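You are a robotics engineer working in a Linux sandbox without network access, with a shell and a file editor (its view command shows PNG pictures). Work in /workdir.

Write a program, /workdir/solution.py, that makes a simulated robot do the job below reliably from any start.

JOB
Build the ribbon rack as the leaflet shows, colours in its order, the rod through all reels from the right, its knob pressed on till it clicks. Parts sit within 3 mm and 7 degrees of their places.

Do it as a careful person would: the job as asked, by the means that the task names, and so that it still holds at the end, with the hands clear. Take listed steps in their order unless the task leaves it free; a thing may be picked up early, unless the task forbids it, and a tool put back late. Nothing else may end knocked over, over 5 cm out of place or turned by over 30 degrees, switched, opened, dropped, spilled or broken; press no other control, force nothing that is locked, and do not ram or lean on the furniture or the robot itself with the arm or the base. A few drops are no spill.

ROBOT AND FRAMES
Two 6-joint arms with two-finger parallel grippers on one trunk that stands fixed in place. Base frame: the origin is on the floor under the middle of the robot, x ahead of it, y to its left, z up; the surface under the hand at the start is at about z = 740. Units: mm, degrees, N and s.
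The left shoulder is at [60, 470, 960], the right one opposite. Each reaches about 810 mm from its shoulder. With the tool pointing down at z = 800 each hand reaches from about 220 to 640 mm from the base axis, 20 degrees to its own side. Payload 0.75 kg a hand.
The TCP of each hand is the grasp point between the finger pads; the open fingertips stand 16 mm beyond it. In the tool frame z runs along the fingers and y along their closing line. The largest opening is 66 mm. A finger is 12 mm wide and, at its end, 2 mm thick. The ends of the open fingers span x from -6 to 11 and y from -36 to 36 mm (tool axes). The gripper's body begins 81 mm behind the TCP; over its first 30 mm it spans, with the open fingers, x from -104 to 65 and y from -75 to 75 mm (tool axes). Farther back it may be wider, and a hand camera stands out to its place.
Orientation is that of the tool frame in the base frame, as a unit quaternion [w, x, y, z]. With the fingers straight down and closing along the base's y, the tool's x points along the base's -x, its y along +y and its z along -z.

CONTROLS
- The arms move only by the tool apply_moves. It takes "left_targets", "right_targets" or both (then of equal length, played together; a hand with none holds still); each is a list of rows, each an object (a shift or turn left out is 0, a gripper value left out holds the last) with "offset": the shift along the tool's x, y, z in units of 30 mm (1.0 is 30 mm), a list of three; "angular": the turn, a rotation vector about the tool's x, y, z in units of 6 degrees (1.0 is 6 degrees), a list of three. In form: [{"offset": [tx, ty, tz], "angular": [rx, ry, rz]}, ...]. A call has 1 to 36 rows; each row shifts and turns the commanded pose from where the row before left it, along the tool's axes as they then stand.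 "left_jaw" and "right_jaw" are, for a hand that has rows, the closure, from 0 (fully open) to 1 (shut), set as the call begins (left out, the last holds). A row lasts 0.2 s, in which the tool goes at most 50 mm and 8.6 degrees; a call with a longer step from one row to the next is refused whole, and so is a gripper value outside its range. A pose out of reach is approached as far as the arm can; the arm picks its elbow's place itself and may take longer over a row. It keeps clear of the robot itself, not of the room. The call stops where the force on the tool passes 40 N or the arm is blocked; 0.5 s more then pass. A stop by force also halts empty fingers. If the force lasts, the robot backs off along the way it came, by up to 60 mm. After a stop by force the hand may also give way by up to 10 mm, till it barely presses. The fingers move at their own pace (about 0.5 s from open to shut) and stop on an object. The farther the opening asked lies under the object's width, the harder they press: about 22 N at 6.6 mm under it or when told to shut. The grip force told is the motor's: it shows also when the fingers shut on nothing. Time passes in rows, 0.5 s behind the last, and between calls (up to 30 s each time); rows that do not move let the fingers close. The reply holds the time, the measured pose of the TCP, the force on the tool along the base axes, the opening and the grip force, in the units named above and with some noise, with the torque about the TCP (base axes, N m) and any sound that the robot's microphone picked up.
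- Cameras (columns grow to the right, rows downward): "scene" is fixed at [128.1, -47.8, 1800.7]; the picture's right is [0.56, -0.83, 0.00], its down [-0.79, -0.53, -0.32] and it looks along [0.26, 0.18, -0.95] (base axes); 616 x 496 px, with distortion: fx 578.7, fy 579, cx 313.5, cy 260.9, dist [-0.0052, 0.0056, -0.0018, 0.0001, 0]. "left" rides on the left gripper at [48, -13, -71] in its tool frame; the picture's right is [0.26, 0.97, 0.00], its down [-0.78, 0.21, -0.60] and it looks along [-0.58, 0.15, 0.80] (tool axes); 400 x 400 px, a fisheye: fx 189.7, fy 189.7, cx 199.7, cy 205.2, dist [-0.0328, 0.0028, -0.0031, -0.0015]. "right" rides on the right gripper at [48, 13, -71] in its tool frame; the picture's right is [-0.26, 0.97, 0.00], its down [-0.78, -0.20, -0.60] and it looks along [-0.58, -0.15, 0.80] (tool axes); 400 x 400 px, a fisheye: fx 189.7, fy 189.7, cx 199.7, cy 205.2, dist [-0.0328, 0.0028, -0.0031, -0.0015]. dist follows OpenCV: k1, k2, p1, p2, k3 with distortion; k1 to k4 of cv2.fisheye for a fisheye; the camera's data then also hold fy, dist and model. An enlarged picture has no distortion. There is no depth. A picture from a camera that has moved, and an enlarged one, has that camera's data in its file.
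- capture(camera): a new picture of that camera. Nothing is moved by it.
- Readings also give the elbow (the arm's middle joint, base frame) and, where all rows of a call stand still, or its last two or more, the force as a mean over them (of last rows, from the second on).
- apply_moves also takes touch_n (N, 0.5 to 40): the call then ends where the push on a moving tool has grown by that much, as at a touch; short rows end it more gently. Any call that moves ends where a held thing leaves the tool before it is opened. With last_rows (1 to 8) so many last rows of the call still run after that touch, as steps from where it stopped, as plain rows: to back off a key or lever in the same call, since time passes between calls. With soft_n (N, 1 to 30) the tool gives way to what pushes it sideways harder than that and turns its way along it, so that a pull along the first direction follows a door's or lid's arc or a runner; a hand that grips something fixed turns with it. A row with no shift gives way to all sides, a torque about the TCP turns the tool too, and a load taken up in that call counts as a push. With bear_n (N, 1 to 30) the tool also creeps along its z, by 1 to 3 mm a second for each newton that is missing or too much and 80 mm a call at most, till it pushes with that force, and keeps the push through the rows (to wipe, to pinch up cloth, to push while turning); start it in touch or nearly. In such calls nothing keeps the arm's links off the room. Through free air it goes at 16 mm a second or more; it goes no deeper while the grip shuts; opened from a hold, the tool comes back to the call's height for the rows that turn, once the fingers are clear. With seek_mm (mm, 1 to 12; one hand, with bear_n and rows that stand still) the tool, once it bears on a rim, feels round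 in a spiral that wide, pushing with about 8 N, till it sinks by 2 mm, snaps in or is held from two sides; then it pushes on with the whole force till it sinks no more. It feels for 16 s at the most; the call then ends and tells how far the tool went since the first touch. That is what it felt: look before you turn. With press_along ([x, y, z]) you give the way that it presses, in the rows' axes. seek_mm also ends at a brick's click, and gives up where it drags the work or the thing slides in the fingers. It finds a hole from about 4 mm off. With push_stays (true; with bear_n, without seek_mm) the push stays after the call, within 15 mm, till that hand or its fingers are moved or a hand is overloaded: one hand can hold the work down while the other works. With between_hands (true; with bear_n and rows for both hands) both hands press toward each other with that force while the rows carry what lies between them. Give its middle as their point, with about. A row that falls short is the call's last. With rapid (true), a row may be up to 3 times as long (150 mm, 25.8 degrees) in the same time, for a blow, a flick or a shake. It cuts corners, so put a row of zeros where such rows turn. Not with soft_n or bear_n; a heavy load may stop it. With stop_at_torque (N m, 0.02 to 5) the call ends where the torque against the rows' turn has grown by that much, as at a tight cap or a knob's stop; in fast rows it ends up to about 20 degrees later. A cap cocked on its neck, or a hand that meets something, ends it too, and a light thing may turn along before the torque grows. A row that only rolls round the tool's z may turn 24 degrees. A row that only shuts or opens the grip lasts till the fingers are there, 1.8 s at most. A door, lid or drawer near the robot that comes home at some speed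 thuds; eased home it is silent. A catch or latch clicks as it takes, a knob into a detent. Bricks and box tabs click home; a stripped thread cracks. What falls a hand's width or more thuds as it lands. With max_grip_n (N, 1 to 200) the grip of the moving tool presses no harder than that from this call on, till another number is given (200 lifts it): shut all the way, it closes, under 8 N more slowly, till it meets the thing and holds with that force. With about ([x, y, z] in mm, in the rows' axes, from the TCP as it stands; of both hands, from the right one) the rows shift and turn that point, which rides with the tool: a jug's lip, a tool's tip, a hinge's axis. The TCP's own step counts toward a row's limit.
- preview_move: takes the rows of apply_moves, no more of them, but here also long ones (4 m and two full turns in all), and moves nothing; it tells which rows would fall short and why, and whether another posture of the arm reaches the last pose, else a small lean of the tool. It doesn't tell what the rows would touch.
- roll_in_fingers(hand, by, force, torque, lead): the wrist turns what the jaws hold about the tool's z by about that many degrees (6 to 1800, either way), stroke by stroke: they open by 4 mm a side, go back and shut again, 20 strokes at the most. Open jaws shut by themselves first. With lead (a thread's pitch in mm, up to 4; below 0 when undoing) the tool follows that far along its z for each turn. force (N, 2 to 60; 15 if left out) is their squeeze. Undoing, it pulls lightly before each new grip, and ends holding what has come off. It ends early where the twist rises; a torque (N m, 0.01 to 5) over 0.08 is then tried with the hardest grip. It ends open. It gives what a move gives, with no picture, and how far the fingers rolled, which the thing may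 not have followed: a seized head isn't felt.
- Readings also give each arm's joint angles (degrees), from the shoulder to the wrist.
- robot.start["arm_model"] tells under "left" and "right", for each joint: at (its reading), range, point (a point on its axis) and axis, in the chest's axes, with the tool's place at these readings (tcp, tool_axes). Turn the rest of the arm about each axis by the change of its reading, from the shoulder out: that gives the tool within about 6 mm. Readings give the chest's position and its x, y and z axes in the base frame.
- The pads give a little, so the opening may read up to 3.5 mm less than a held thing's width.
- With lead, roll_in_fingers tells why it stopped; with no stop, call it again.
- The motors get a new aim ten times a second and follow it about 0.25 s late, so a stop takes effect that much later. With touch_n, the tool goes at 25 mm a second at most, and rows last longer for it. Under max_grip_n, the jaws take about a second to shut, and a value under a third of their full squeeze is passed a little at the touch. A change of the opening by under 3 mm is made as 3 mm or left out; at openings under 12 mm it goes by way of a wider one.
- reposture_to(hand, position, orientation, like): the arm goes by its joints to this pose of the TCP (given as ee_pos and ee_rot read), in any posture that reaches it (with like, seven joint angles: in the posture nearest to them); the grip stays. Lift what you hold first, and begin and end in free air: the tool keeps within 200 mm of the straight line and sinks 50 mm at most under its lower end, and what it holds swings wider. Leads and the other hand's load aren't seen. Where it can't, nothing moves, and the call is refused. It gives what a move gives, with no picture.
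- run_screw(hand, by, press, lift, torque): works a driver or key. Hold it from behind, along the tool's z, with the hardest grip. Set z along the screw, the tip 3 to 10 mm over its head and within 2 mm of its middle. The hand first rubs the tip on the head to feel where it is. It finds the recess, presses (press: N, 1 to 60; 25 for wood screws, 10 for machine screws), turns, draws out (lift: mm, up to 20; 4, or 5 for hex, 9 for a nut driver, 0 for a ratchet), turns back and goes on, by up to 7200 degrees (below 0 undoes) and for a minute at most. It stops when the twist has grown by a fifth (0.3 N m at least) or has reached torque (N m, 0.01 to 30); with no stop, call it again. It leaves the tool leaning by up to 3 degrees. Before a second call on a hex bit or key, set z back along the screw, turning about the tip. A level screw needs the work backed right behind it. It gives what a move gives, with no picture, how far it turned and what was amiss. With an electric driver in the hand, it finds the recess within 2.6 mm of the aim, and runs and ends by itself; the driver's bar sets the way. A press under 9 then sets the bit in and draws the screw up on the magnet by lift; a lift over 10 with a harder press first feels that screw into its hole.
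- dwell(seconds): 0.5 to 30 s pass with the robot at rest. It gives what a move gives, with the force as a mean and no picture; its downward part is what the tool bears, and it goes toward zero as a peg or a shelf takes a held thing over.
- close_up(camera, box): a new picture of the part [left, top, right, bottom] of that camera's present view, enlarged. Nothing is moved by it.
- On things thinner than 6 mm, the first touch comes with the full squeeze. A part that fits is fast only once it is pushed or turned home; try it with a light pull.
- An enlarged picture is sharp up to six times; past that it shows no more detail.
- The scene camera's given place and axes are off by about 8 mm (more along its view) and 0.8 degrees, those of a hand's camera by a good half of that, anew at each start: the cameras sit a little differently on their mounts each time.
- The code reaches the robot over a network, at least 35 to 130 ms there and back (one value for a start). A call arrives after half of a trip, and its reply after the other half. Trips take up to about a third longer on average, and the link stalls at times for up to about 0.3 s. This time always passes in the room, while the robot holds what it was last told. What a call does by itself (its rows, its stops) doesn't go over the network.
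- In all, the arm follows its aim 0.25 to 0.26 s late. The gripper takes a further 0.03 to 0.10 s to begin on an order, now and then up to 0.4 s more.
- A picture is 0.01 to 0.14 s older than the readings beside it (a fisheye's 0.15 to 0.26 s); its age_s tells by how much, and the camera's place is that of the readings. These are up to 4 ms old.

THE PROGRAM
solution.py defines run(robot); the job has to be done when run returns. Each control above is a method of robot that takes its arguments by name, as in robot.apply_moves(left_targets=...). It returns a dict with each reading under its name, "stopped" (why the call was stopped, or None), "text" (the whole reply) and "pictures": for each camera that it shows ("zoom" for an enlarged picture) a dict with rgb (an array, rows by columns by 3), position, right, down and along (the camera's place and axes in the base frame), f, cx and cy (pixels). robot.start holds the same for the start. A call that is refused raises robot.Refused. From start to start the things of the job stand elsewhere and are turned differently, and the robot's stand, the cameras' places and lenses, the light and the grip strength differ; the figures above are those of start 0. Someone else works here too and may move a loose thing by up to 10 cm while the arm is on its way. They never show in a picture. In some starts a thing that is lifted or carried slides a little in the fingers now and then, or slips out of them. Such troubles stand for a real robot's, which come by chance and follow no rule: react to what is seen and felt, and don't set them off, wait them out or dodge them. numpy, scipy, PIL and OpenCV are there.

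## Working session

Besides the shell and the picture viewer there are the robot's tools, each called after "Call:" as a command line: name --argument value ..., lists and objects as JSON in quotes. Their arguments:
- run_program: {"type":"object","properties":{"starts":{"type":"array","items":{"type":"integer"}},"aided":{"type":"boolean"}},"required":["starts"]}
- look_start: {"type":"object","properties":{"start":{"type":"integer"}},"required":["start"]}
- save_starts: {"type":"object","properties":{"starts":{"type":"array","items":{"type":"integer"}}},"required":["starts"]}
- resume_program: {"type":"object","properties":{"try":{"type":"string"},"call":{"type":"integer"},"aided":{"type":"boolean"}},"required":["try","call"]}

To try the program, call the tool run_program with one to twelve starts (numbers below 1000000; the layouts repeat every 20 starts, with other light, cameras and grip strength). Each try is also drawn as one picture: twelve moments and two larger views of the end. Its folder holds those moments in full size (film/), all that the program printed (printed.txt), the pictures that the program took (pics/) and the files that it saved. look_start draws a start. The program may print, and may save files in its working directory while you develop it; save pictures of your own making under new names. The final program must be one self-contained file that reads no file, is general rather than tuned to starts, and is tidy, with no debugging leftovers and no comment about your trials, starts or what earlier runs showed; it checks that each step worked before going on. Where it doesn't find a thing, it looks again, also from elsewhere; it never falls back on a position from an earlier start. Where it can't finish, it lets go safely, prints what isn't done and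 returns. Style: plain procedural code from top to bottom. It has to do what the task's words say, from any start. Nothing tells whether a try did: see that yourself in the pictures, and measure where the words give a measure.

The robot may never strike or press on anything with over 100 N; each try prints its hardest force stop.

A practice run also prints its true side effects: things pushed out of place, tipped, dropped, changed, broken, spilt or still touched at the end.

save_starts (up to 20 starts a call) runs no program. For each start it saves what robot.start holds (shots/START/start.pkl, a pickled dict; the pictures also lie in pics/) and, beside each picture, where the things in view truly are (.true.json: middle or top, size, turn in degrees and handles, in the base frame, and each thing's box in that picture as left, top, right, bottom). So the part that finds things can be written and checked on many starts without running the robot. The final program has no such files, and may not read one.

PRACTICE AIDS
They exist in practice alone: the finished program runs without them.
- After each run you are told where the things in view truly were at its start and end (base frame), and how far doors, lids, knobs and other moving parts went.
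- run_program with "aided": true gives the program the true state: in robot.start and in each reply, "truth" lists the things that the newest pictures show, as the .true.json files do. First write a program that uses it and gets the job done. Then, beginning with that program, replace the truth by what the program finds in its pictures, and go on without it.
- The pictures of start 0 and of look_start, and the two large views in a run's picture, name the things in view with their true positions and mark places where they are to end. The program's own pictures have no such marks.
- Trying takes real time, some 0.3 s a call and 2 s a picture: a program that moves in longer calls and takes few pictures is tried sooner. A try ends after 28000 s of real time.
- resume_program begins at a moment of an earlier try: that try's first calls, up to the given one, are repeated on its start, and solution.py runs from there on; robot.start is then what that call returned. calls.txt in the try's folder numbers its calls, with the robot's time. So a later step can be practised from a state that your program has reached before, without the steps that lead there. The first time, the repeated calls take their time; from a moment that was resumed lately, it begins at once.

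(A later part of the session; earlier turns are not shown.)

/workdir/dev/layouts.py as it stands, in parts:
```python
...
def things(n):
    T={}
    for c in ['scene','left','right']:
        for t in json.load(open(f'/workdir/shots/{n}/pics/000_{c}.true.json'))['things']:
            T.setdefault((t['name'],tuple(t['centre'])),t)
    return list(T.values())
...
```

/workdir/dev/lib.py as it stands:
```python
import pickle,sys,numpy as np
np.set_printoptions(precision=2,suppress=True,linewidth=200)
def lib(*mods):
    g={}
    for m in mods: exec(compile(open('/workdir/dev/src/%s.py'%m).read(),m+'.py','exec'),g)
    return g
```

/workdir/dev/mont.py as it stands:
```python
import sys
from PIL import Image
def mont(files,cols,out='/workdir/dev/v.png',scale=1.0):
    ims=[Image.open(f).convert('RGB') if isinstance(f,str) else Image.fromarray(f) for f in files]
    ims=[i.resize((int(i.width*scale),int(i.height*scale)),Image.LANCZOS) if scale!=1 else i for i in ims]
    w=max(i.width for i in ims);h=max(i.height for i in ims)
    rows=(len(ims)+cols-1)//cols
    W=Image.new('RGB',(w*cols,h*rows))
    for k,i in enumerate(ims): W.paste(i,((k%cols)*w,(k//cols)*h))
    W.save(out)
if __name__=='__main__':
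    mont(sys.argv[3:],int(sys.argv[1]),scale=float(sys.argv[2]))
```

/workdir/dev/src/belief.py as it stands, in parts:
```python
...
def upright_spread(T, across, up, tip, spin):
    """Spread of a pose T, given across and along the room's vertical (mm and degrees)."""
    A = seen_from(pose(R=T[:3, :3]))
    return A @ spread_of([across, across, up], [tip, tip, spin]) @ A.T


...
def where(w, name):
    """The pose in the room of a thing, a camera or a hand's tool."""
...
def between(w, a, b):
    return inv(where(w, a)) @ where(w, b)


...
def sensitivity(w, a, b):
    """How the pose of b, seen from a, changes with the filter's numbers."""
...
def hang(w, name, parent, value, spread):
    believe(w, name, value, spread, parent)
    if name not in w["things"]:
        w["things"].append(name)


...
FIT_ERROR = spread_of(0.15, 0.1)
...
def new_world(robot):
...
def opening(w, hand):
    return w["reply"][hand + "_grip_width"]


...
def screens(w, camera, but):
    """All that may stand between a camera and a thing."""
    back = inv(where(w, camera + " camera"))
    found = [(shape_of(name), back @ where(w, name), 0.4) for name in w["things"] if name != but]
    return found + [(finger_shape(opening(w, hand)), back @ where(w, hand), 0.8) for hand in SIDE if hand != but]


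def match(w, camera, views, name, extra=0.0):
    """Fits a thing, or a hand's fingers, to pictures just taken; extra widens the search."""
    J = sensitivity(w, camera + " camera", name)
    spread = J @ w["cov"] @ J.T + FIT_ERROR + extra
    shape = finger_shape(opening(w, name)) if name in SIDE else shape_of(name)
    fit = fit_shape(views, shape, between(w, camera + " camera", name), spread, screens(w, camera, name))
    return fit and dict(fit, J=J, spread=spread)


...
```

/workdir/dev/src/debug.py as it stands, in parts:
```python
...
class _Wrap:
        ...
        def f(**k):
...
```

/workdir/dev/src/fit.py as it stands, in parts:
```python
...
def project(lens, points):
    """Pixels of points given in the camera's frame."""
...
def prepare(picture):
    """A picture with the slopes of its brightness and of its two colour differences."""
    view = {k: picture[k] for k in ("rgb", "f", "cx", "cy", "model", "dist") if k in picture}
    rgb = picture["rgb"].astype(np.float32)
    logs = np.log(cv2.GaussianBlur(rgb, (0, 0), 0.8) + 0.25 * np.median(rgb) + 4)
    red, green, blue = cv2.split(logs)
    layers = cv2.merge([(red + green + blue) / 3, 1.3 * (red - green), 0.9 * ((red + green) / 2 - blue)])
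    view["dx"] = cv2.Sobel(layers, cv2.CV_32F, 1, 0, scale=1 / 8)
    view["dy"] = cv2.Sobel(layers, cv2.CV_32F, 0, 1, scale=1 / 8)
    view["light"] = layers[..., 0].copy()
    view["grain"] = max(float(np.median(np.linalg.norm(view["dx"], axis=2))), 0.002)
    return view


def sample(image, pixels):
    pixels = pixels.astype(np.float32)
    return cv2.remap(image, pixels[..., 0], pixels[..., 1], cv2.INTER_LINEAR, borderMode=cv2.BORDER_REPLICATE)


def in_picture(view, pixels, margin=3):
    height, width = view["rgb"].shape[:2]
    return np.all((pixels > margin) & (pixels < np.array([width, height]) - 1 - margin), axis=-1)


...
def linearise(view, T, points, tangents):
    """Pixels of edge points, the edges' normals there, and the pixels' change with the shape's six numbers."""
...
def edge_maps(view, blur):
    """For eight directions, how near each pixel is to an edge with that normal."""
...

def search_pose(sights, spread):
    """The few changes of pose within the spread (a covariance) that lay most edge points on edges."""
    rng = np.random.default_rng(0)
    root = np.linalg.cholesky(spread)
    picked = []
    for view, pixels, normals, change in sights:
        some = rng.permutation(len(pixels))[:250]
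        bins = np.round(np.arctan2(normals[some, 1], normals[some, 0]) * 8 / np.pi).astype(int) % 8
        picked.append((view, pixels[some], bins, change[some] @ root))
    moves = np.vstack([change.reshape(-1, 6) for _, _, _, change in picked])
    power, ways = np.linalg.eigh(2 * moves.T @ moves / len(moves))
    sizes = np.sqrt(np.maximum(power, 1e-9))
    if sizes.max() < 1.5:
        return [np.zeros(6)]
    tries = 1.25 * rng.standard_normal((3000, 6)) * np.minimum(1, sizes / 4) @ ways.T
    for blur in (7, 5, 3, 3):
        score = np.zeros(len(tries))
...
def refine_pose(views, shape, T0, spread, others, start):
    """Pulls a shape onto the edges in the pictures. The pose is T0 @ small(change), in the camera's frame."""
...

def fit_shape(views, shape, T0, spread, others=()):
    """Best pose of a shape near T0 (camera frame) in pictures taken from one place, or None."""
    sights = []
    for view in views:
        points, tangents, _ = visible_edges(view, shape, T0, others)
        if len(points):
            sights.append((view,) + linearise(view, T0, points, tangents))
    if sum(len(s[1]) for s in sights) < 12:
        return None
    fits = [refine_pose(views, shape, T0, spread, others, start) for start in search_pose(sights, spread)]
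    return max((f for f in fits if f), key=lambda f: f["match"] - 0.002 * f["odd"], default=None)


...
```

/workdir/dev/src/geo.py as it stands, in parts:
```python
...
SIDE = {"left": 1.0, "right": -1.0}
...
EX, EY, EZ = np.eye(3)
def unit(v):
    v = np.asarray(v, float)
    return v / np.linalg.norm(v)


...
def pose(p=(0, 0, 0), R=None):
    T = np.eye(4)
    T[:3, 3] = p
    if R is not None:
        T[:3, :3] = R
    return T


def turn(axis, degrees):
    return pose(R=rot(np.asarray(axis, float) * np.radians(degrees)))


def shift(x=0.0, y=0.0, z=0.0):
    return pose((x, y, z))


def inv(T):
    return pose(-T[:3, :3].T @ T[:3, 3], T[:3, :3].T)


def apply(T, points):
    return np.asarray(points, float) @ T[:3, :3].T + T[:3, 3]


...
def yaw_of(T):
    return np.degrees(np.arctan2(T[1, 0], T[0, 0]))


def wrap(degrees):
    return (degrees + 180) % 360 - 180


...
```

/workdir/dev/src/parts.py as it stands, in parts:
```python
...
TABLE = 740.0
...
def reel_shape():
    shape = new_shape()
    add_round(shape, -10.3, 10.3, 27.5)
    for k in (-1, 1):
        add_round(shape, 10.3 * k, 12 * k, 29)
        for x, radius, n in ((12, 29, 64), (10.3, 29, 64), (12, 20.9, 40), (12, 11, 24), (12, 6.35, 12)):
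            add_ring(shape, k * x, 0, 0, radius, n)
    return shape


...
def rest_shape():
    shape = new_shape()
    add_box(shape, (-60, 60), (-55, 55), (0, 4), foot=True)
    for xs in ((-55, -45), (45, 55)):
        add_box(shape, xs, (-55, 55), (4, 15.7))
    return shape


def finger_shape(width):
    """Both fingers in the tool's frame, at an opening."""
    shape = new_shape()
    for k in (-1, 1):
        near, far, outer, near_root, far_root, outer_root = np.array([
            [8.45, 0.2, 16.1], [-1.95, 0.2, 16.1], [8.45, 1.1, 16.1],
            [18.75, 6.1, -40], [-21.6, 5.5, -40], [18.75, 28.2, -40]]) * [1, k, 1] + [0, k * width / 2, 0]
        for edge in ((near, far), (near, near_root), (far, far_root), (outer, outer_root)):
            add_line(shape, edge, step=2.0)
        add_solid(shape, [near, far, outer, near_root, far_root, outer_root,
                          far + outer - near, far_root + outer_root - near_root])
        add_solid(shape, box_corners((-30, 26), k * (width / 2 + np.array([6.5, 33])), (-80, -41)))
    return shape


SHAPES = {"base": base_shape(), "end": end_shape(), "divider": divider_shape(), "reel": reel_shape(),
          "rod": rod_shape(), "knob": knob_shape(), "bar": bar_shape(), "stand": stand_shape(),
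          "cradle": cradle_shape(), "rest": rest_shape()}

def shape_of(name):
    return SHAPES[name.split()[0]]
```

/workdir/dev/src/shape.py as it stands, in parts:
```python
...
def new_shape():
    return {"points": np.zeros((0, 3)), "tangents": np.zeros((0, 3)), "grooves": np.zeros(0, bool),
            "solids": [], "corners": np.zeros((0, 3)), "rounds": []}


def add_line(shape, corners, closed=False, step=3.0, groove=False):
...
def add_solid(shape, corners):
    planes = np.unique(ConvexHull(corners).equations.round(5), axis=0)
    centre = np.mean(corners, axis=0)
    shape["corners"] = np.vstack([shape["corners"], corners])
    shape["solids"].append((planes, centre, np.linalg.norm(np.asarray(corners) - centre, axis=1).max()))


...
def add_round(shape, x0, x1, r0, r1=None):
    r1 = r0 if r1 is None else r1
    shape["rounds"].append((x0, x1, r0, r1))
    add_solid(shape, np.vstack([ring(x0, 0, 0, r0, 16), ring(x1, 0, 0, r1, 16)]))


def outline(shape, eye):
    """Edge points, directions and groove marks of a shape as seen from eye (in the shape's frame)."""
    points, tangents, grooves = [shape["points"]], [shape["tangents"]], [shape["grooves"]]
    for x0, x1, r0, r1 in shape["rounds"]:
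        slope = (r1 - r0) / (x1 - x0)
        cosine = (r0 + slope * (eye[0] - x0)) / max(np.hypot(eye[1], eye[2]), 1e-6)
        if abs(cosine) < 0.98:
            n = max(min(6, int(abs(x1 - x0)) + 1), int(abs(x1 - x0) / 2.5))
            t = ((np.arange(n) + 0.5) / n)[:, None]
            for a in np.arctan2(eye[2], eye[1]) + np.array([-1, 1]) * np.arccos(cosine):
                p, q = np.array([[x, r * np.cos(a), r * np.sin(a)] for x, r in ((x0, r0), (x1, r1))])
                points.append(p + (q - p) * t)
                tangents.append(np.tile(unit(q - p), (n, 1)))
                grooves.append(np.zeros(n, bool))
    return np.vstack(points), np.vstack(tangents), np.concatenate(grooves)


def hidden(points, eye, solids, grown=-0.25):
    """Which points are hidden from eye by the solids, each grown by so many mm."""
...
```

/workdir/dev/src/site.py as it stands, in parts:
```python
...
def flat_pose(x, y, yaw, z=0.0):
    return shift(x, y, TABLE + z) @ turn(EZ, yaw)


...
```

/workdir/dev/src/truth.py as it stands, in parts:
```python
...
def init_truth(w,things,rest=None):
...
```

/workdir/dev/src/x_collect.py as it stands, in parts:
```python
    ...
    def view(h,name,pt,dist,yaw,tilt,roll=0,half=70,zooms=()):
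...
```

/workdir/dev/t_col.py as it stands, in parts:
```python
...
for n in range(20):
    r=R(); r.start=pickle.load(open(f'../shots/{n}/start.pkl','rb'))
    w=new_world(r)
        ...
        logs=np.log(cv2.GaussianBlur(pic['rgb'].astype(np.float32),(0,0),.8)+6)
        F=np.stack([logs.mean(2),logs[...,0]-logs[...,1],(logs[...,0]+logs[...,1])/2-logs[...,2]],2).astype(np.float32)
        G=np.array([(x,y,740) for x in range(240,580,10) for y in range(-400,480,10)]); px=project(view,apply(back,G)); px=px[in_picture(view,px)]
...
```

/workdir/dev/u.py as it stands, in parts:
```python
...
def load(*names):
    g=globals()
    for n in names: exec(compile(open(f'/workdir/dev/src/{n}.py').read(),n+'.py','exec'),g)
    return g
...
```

View /workdir/dev/v.png

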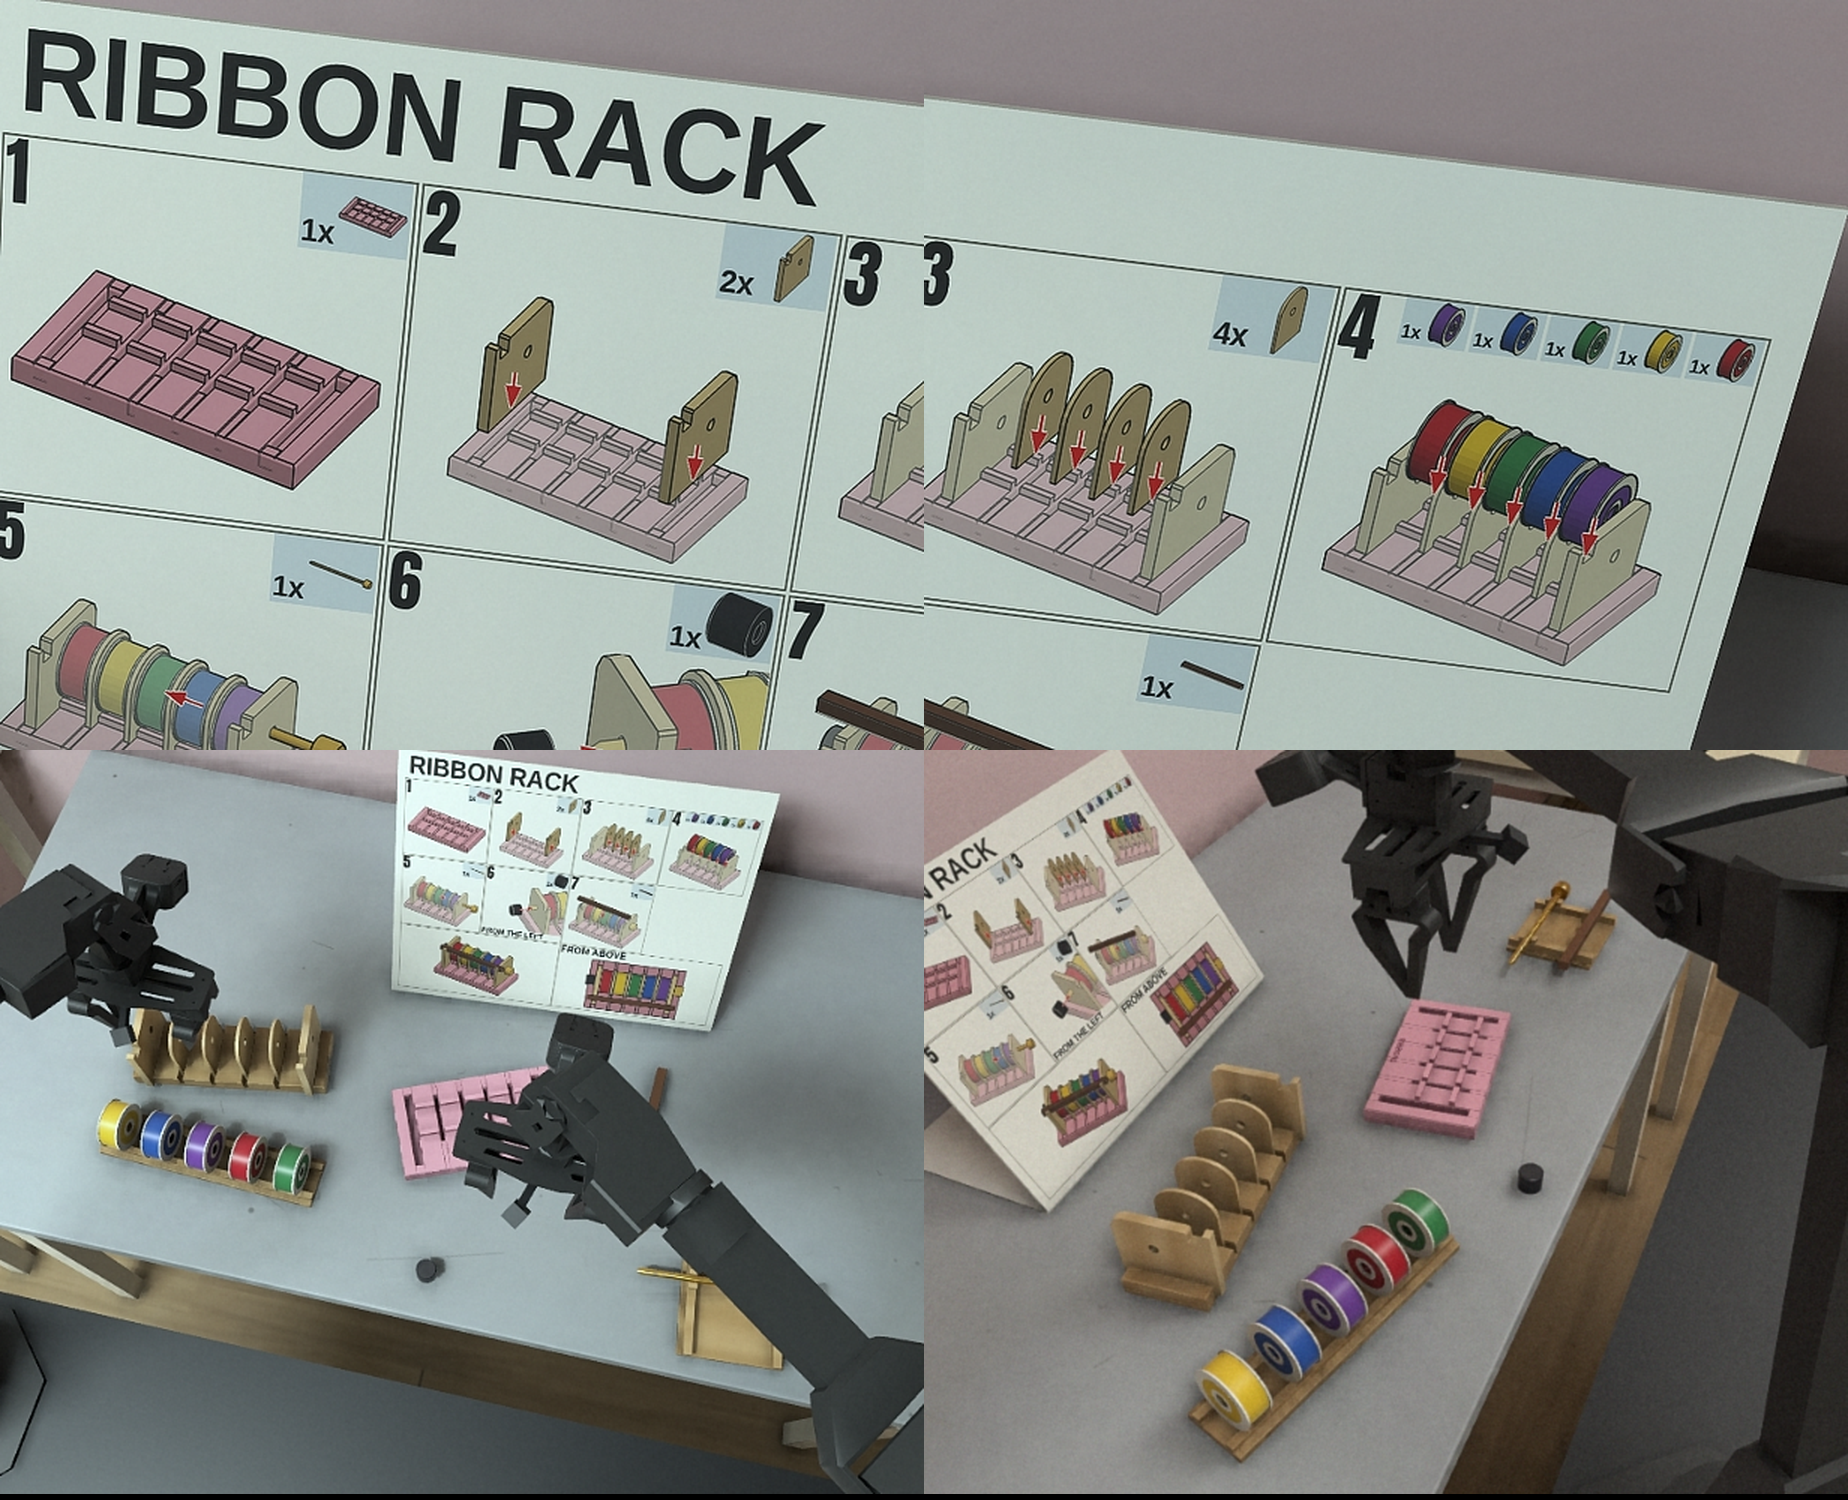

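```bash
cd /workdir/dev; cp -r src src_020; python3 - <<'E'
import re
def sub(f,a,b,c=1):
    s=open('src/'+f).read(); assert s.count(a)>=1,(f,a); open('src/'+f,'w').write(s.replace(a,b) if c==0 else s.replace(a,b,c))
sub('shape.py','shape["rounds"].append((x0, x1, r0, r1))','shape["rounds"].append((x0, x1, r0, r1, np.zeros(3)))')
sub('shape.py','''    for x0, x1, r0, r1 in shape["rounds"]:
        slope = (r1 - r0) / (x1 - x0)
        cosine = (r0 + slope * (eye[0] - x0)) / max(np.hypot(eye[1], eye[2]), 1e-6)
''','''    for x0, x1, r0, r1, origin in shape["rounds"]:
        ex, ey, ez = eye - origin
        cosine = (r0 + (r1 - r0) / (x1 - x0) * (ex - x0)) / max(np.hypot(ey, ez), 1e-6)
''')
sub('shape.py','np.arctan2(eye[2], eye[1])','np.arctan2(ez, ey)')
sub('shape.py','points.append(p + (q - p) * t)','points.append(origin + p + (q - p) * t)')
sub('shape.py','''def outline(shape, eye):''','''def joined(parts):
    """One shape of several, each given with the place of its origin."""
    shape = new_shape()
    for part, at in parts:
        for key, offset in (("points", at), ("corners", at), ("tangents", 0), ("grooves", False)):
            shape[key] = np.concatenate([shape[key], part[key] + offset])
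        shape["rounds"] += [(*sizes, origin + at) for *sizes, origin in part["rounds"]]
        shape["solids"] += [(planes - np.outer(planes[:, :3] @ at, [0, 0, 0, 1]), centre + at, radius)
                            for planes, centre, radius in part["solids"]]
    return shape


def outline(shape, eye):''')
sub('parts.py','(10.3, 29, 64), ','(10.3, 29, 64), (10.2, 27.6, 48), ')
sub('parts.py','''def finger_shape(width):''','''def on_leaflet(across, up):
    return np.array([across, 0.525 * up, 0.851 * up])


def leaflet_shape():
    shape = new_shape()
    sheet = [on_leaflet(across, up) for across, up in ((-212.5, 0), (212.5, 0), (212.5, 295), (-212.5, 295))]
    add_line(shape, sheet, True, 6.0)
    add_solid(shape, np.vstack([sheet, sheet + 2 * EY]))
    return shape


def finger_shape(width):''')
sub('parts.py','"rest": rest_shape()}','"rest": rest_shape(), "leaflet": leaflet_shape()}')
sub('fit.py','''    view["light"] = layers[..., 0].copy()
''','''    view["light"], view["layers"] = layers[..., 0].copy(), layers
''')
sub('fit.py','def fit_shape(views, shape, T0, spread, others=()):\n    """Best pose of a shape near T0 (camera frame) in pictures taken from one place, or None."""','''def fit_shape(views, shape, T0, spread, others=(), aside=np.inf):
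    """Best pose of a shape near T0 (camera frame) in pictures taken from one place, or None.
    It is sought no farther than about aside (mm) across the line of sight."""''')
sub('fit.py','''    fits = [refine_pose(views, shape, T0, spread, others, start) for start in search_pose(sights, spread)]''','''    ray, narrow = unit(inv(T0)[:3, 3]), np.linalg.inv(spread)
    narrow[:3, :3] += (np.eye(3) - np.outer(ray, ray)) / aside ** 2
    fits = [refine_pose(views, shape, T0, spread, others, start) for start in search_pose(sights, np.linalg.inv(narrow))]''')
sub('belief.py','''def match(w, camera, views, name, extra=0.0):
    """Fits a thing, or a hand's fingers, to pictures just taken; extra widens the search."""
    J = sensitivity(w, camera + " camera", name)
    spread = J @ w["cov"] @ J.T + FIT_ERROR + extra
    shape = finger_shape(opening(w, name)) if name in SIDE else shape_of(name)
    fit = fit_shape(views, shape, between(w, camera + " camera", name), spread, screens(w, camera, name))''','''def match(w, camera, views, name, shape=None, aside=np.inf):
    """Fits a thing, or a hand's fingers, to pictures just taken."""
    J = sensitivity(w, camera + " camera", name)
    spread = J @ w["cov"] @ J.T + FIT_ERROR
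    shape = shape or (finger_shape(opening(w, name)) if name in SIDE else shape_of(name))
    fit = fit_shape(views, shape, between(w, camera + " camera", name), spread, screens(w, camera, name), aside)''')
E
cat > t_col2.py <<'E'
exec(open('t_col.py').read().replace("F=np.stack([logs.mean(2),logs[...,0]-logs[...,1],(logs[...,0]+logs[...,1])/2-logs[...,2]],2).astype(np.float32)","F=view['layers']"))
E
python3 t_col2.py
```

```text
ref 60 med [5.16 0.03 0.05] lo [ 5.06 -0.02  0.  ] hi [5.31 0.07 0.08]
table 60 med [-0.55 -0.   -0.  ] lo [-0.87 -0.01 -0.01] hi [-0.38 -0.   -0.  ]
end 36 med [-0.32  0.2   0.28] lo [-0.62  0.17  0.26] hi [-0.05  0.23  0.31]
divider 75 med [-0.39  0.19  0.28] lo [-0.59  0.15  0.22] hi [-0.16  0.23  0.32]
reel yellow 19 med [-0.05  0.19  0.77] lo [-0.19  0.12  0.63] hi [0.02 0.2  0.83]
reel blue 19 med [-0.34 -0.33 -0.5 ] lo [-0.43 -0.38 -0.55] hi [-0.23  0.17 -0.2 ]
reel purple 18 med [-0.23  0.39 -0.31] lo [-0.51  0.33 -0.34] hi [-0.16  0.43 -0.11]
reel red 20 med [-0.41  1.1   0.31] lo [-0.49  0.42  0.22] hi [-0.33  1.21  0.34]
reel green 19 med [-0.34 -0.54  0.11] lo [-0.41 -0.59  0.1 ] hi [-0.27 -0.49  0.12]
knob 20 med [-0.68  0.03 -0.01] lo [-0.73 -0.01 -0.02] hi [-0.58  0.04  0.  ]
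rod 17 med [-0.3   0.2   0.39] lo [-0.53  0.11  0.15] hi [-0.16  0.25  0.47]
bar 18 med [-0.5   0.3   0.24] lo [-0.64  0.02  0.02] hi [-0.43  0.33  0.27]
base 15 med [0.09 0.36 0.06] lo [-0.02  0.23  0.04] hi [0.16 0.36 0.07]
rest 12 med [-0.16  0.23  0.33] lo [-0.36  0.21  0.29] hi [-0.1   0.26  0.34]
```

```bash
cd /workdir/dev; cat > src/find.py <<'E'


# ---------------------------------------------------------------- finding things
# A colour is given as its brightness and its two colour differences, each against the table's.

COLOURS = {"pink": (0.08, 0.35, 0.06), "wood": (-0.25, 0.21, 0.3), "gold": (-0.2, 0.22, 0.42),
           "brown": (-0.55, 0.31, 0.25), "black": (-0.85, 0.02, 0), "white": (0.5, 0, 0.04),
           "red": (-0.4, 1.1, 0.3), "yellow": (-0.05, 0.19, 0.77), "green": (-0.34, -0.54, 0.11),
           "blue": (-0.34, -0.33, -0.5), "purple": (-0.23, 0.39, -0.31)}
RIBBONS = ("red", "yellow", "green", "blue", "purple")
WORKTOP = np.array([(x, y, TABLE) for x in range(190, 660, 5) for y in range(-480, 580, 5)])
BACKGROUND = np.array([(x, y, TABLE) for x in range(480, 800, 10) for y in range(-300, 400, 10)])


def against_table(view, back):
    """A picture's colours, taken against the table's."""
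    pixels = project(view, apply(back, WORKTOP[::7]))
    seen = sample(view["layers"], pixels[in_picture(view, pixels)][None])[0]
    return view["layers"] - np.median(seen[seen[:, 0] >= np.percentile(seen[:, 0], 40)], axis=0)


def likeness(layers, colours):
    """How much each pixel looks like one of the colours, from 0 to 1."""
    misfit = np.min([np.sum(((layers - c) / [0.35, *[0.06 + 0.25 * np.hypot(*c[1:])] * 2]) ** 2, axis=-1)
                     for c in (COLOURS[colour] for colour in colours)], axis=0)
    return (1 / (1 + misfit ** 2)).astype(np.float32)


def probes(view, shape, T, count=48):
    """Points on the edges that a shape at T shows (with their directions in the picture), just inside
    its outline, and just outside."""
    eye = inv(T)[:3, 3]
    points, tangents, _ = outline(shape, eye)
    some = np.random.default_rng(0).permutation(len(points))[:8 * count]
    some = some[~hidden(points[some], eye, shape["solids"])]
    points, tangents = points[some], tangents[some]
    aside = np.cross(points - eye, tangents)
    aside *= np.resize([1, -1], len(aside))[:, None] / (np.linalg.norm(aside, axis=1, keepdims=True) + 1e-9)
    inner, outer = points + 3.5 * aside, points + 8 * aside
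    inner = inner[hidden(2 * inner - eye, eye, shape["solids"], 0)]
    outer = outer[~hidden(2 * outer - eye, eye, shape["solids"], 4)]
    normals = linearise(view, T, points[:count], tangents[:count])[1]
    return points[:count], direction_bins(normals), inner[:count], outer[:count]


def likely_poses(view, back, shape, shade, edges, lies, spots):
    """The poses, each a lie moved to a spot, in which a shape best covers its colour and lies on edges."""
    def values(image, points, *layer):
        at = np.rint(project(view, apply(back, near)[:, None, :] + points @ (back @ lie)[:3, :3].T + back[:3, :3] @ lie[:3, 3]))
        columns, rows = (np.clip(at[..., k].astype(int), 0, shade.shape[1 - k] - 1) for k in (0, 1))
        return image[(*layer, rows, columns)].sum(axis=1) / max(len(points), 1)

    found, tiles = [], np.unique(spots[:, :2] // 150, axis=0, return_inverse=True)[1].ravel()
    for near in (spots[tiles == k] for k in np.unique(tiles)):
        for lie in lies:
            on, bins, inner, outer = probes(view, shape, back @ pose(near.mean(axis=0)) @ lie)
            score = (values(shade, inner) - 0.8 * values(shade, outer)) * (0.2 + values(edges, on, bins))
            found += [(score[k], pose(near[k]) @ lie) for k in np.argsort(-score)[:2]]
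    return sorted(found, key=lambda option: -option[0])
E
python3 - <<'E'
def sub(f,a,b,c=1):
    s=open('src/'+f).read(); assert s.count(a)>=1,(f,a); open('src/'+f,'w').write(s.replace(a,b) if c==0 else s.replace(a,b,c))
sub('fit.py','''        bins = np.round(np.arctan2(normals[some, 1], normals[some, 0]) * 8 / np.pi).astype(int) % 8
        picked.append((view, pixels[some], bins, change[some] @ root))''','''        picked.append((view, pixels[some], direction_bins(normals[some]), change[some] @ root))''')
sub('fit.py','def search_pose(','''def direction_bins(normals):
    return np.round(np.arctan2(normals[:, 1], normals[:, 0]) * 8 / np.pi).astype(int) % 8


def search_pose(''')
E
cat > t_find.py <<'E'
from lib import *
from layouts import things
import cv2, json, time
from mont import mont
g=lib('geo','shape','parts','fit','belief','room','move','grip','site','find','truth'); globals().update(g)
class R: pass
S=SHAPES
G={'base':(S['base'],['pink'],[np.eye(4)],6),
 'stand':(joined([(S['stand'],np.zeros(3))]+[(S['end' if abs(x)==100 else 'divider'],np.array([x,0,6.])) for x in range(-100,101,40)]),['wood'],[np.eye(4)],6),
 'cradle':(joined([(S['cradle'],np.zeros(3))]+[(S['reel'],np.array([x,0,38.])) for x in range(-108,109,54)]),RIBBONS,[np.eye(4)],6),
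 'rest':(joined([(S['rest'],np.zeros(3)),(S['rod'],np.array([70,30,20.]))]),['wood','gold'],[np.eye(4)],8),
 'bar':(S['bar'],['brown'],[shift(z=6),shift(z=22)],5),'knob':(S['knob'],['black'],[shift(z=10)@turn(EY,90)],360),
 'leaflet':(S['leaflet'],['white'],[np.eye(4)],4)}
ims=[]
for n in map(int,sys.argv[1:]):
    r=R(); r.start=pickle.load(open(f'../shots/{n}/start.pkl','rb'))
    w=new_world(r)
    try: init_truth(w,things(n))
    except Exception as e: print(n,'truth',repr(e)); continue
    cam='scene'
    pic=r.start['pictures'][cam]; view=prepare(pic); back=inv(where(w,cam+' camera'))
    layers=against_table(view,back); im=pic['rgb'].copy(); line='%2d'%n
    for name,(shape,cols,lies,step) in G.items():
        t=time.time()
        shade=cv2.GaussianBlur(likeness(layers,cols),(0,0),1.0)
        spots=BACKGROUND if name=='leaflet' else WORKTOP
        mid=apply(lies[0],shape['corners']).mean(0)
        px=project(view,apply(back,spots+[0,0,mid[2]] if name!='leaflet' else spots+[30,0,50]))
        keep=in_picture(view,px)&(sample(cv2.blur(shade,(7,7)),px[None])[0]>.25)
        L=[turn(EZ,a)@l for l in lies for a in (range(-180,180,step) if name!='leaflet' else range(-120,-60,4))]
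        c=likely_poses(view,back,shape,shade,edge_maps(view,5),L,spots[keep]) if keep.any() else []
        if not c: line+=' %s none'%name; continue
        for u in project(view,apply(back@c[0][1],outline(shape,inv(back@c[0][1])[:3,3])[0][::3])): cv2.circle(im,(int(u[0]),int(u[1])),0,(0,255,0),-1)
        if name=='leaflet': line+=' leaflet %.2f %s %.0f'%(c[0][0],c[0][1][:2,3],yaw_of(c[0][1])); continue
        T=where(w,name); d=np.array([np.linalg.norm(x[1][:2,3]-T[:2,3]) for x in c]); 
        tr=[x[0] for x,e in zip(c,d) if e<35]; fa=[x[0] for x,e in zip(c,d) if e>60]
        line+=' %s %.2f/%.2f(%d,%.0fs)'%(name,max(tr,default=0),max(fa,default=0),wrap(yaw_of(c[0][1])-yaw_of(T)) if name!='knob' else 0,time.time()-t)
    print(line,flush=True); ims.append(im)
mont(ims,3,'v%s.png'%sys.argv[1])
E
(python3 t_find.py 0 1 2 3 4 5 6 7 8 9 > o1.txt 2>&1 &  python3 t_find.py 10 11 12 13 14 15 16 17 18 19 > o2.txt 2>&1; wait); cat o1.txt o2.txt
```

```text
 0 base 0.00/0.26(-92,3s) stand 0.39/0.22(-3,4s) cradle 0.27/0.17(169,2s) rest 0.32/0.32(1,2s) bar 0.41/0.37(2,5s) knob 0.56/0.53(0,0s) leaflet 0.47 [610.  20.] -96
 1 base 0.60/0.28(-180,4s) stand 0.61/0.25(1,5s) cradle 0.28/0.12(-4,2s) rest 0.65/0.34(2,2s) bar 0.68/0.68(4,5s) knob 0.81/0.51(0,0s) leaflet 0.24 [590.   0.] -96
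 2 base 0.72/0.37(-179,3s) stand 0.56/0.27(-179,5s) cradle 0.33/0.26(1,1s) rest 0.54/0.35(5,2s) bar 0.20/0.28(-160,4s) knob 0.68/0.50(0,0s) leaflet 0.36 [640.  40.] -84
 3 base 0.32/0.28(174,2s) stand 0.54/0.26(-179,6s) cradle 0.26/0.24(0,2s) rest 0.29/0.36(-155,3s) bar 0.81/0.41(-1,6s) knob 0.59/0.54(0,0s) leaflet 0.49 [670. -40.] -80
 4 base 0.52/0.31(11,2s) stand 0.46/0.27(-179,5s) cradle 0.32/0.10(168,1s) rest 0.21/0.34(147,3s) bar 0.13/0.33(166,7s) knob 0.78/0.54(0,0s) leaflet 0.46 [700.  30.] -104
 5 base 0.42/0.54(2,3s) stand 0.60/0.34(3,8s) cradle 0.22/0.15(-177,1s) rest 0.00/0.62(-1,4s) bar 0.30/0.63(0,8s) knob 0.72/0.39(0,0s) leaflet 0.31 [760.  50.] -88
 6 base 0.45/0.30(2,2s) stand 0.62/0.31(0,5s) cradle 0.29/0.23(-180,1s) rest 0.73/0.34(-2,3s) bar 0.70/0.49(-2,5s) knob 0.58/0.48(0,0s) leaflet 0.52 [ 640. -100.] -84
 7 base 0.22/0.22(37,2s) stand 0.51/0.27(-179,5s) cradle 0.23/0.18(167,2s) rest 0.00/0.35(-174,2s) bar 0.78/0.44(-179,4s) knob 0.63/0.53(0,0s) leaflet 0.36 [660. -80.] -76
 8 base 0.34/0.29(89,2s) stand 0.33/0.27(-177,4s) cradle 0.33/0.28(0,2s) rest 0.00/0.30(-162,2s) bar 0.25/0.26(-53,4s) knob 0.00/0.46(0,0s) leaflet 0.43 [650.  20.] -92
 9 base 0.69/0.43(-175,3s) stand 0.62/0.31(175,6s) cradle 0.24/0.15(169,3s) rest 0.28/0.43(154,4s) bar 0.51/0.42(-178,6s) knob 0.66/0.33(0,0s) leaflet 0.24 [590. -80.] -100
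10 base 0.54/0.38(2,3s) stand 0.32/0.21(-10,5s) cradle 0.32/0.21(170,3s) rest 0.36/0.34(1,3s) bar 0.76/0.48(2,4s) knob 0.00/0.50(0,0s) leaflet 0.63 [650. 160.] -100
11 base 0.65/0.39(-4,2s) stand 0.41/0.29(-3,6s) cradle 0.00/0.14(-1,2s) rest 0.55/0.31(-3,3s) bar 0.62/0.31(-1,4s) knob 0.43/0.51(0,0s) leaflet 0.44 [630. -50.] -96
12 base 0.00/0.46(14,3s) stand 0.49/0.32(-177,5s) cradle 0.29/0.26(2,1s) rest 0.29/0.35(-172,3s) bar 0.00/0.29(-86,8s) knob 0.58/0.54(0,0s) leaflet 0.42 [710. -20.] -88
13 base 0.48/0.34(17,3s) stand 0.62/0.28(-180,6s) cradle 0.28/0.18(171,2s) rest 0.00/0.34(-159,3s) bar 0.24/0.27(-84,4s) knob 0.58/0.49(0,0s) leaflet 0.32 [570.  60.] -80
14 base 0.67/0.45(174,2s) stand 0.17/0.22(-5,5s) cradle 0.38/0.25(4,3s) rest 0.18/0.21(-178,3s) bar 0.00/0.36(-170,4s) knob 0.73/0.56(0,0s) leaflet 0.52 [ 610. -160.] -84
15 base 0.30/0.31(-72,3s) stand 0.44/0.20(178,5s) cradle 0.30/0.17(171,2s) rest 0.33/0.38(166,3s) bar 0.79/0.46(-178,6s) knob 0.75/0.54(0,0s) leaflet 0.49 [620.  40.] -84
16 base 0.67/0.40(3,4s) stand 0.56/0.44(2,6s) cradle 0.00/0.05(150,0s) rest 0.69/0.38(0,3s) bar 0.86/0.46(-180,5s) knob 0.55/0.63(0,0s) leaflet 0.55 [640. -70.] -84
17 base 0.47/0.34(179,3s) stand 0.58/0.39(0,5s) cradle 0.29/0.19(170,3s) rest 0.67/0.37(-1,3s) bar 0.83/0.53(2,5s) knob 0.00/0.45(0,0s) leaflet 0.60 [610. -90.] -88
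18 base 0.67/0.37(-4,3s) stand 0.59/0.49(179,6s) cradle 0.30/0.15(171,1s) rest 0.36/0.34(-3,3s) bar 0.20/0.29(-1,7s) knob 0.62/0.65(0,0s) leaflet 0.52 [710. -50.] -88
19 base 0.56/0.34(-6,4s) stand 0.46/0.33(177,4s) cradle 0.27/0.19(173,1s) rest 0.22/0.39(168,2s) bar 0.26/0.35(-2,4s) knob 0.00/0.49(0,0s) leaflet 0.38 [600. 120.] -96
```

```bash
cd /workdir/dev; python3 -c "
from PIL import Image
Image.open('v0.png').crop((0,0,1848,992)).save('v.png')"
```

```text
(no output)
```

View /workdir/dev/v.png

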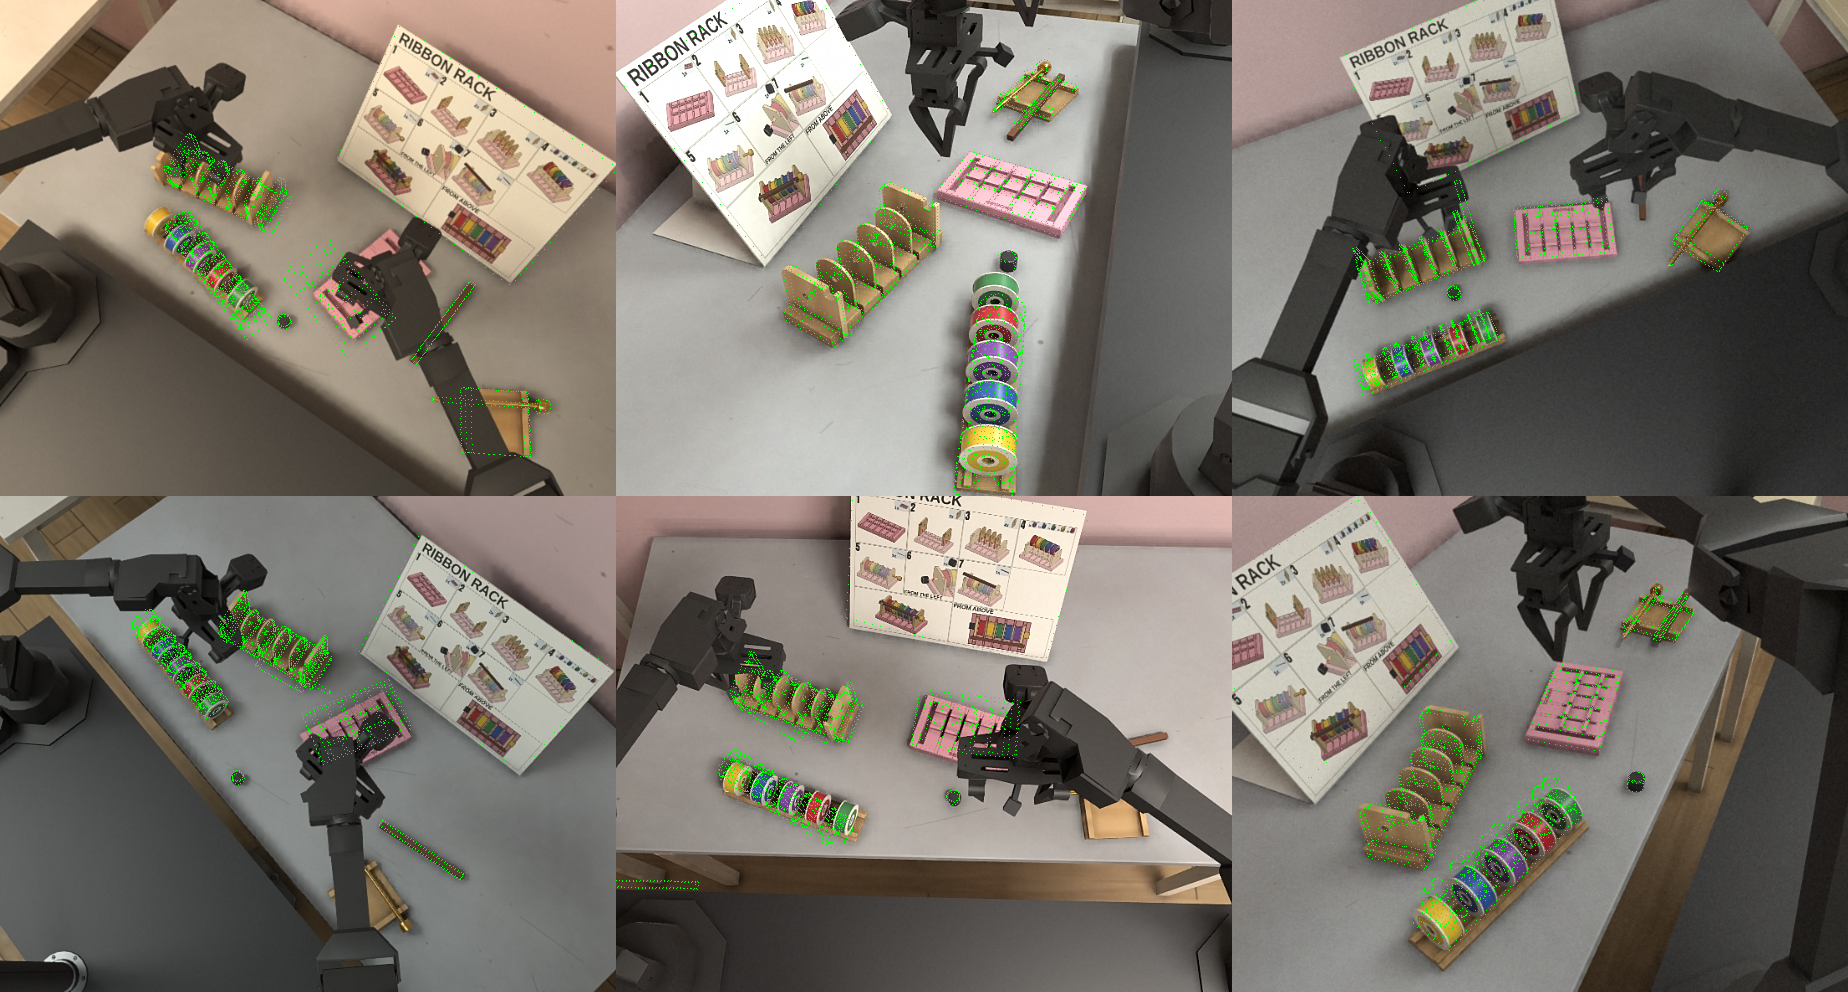

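```bash
cd /workdir/dev; cat > t_leaf.py <<'E'
from lib import *
from mont import mont
import cv2
g=lib('geo','shape','parts','fit','belief','room','move','grip','site','find'); globals().update(g)
class R: pass
ims=[]
for n,p in ((12,(710,-20,-88)),(10,(650,160,-100)),(18,(710,-50,-88)),(13,(570,60,-80))):
    r=R(); r.start=pickle.load(open(f'../shots/{n}/start.pkl','rb')); w=new_world(r)
    view=prepare(r.start['pictures']['scene']); T=flat_pose(*p)
    hang(w,'leaflet',None,T,upright_spread(T,15,.3,.1,4))
    f=match(w,'scene',[view],'leaflet'); print(n,f['match'],f['change']*[1,1,1,57,57,57])
    U,V=np.meshgrid(np.arange(-225,225,.5),np.arange(305,-10,-.5))
    P=np.stack([U,.525*V,.851*V],-1)
    im=sample(view['rgb'],project(view,apply(f['pose'],P)))
    for u in range(-200,201,50): cv2.line(im,(int((u+225)*2),0),(int((u+225)*2),630),(0,255,0),1)
    for v in range(0,301,50): cv2.line(im,(0,int((305-v)*2)),(900,int((305-v)*2)),(0,255,0),1)
    ims.append(im)
mont(ims,2)
E
python3 t_leaf.py
```

```text
12 0.7509561698626634 [  0.99 -12.27  18.77  -1.03   0.15   1.94]
10 0.8228701899154759 [  4.   -11.48  11.52  -0.82  -0.62  -0.22]
18 0.8063691396533759 [-1.82 -0.26  0.76 -1.24 -0.46 -1.1 ]
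13 0.737454871904601 [  6.54 -13.72  12.49  -0.87  -0.06   1.57]
```

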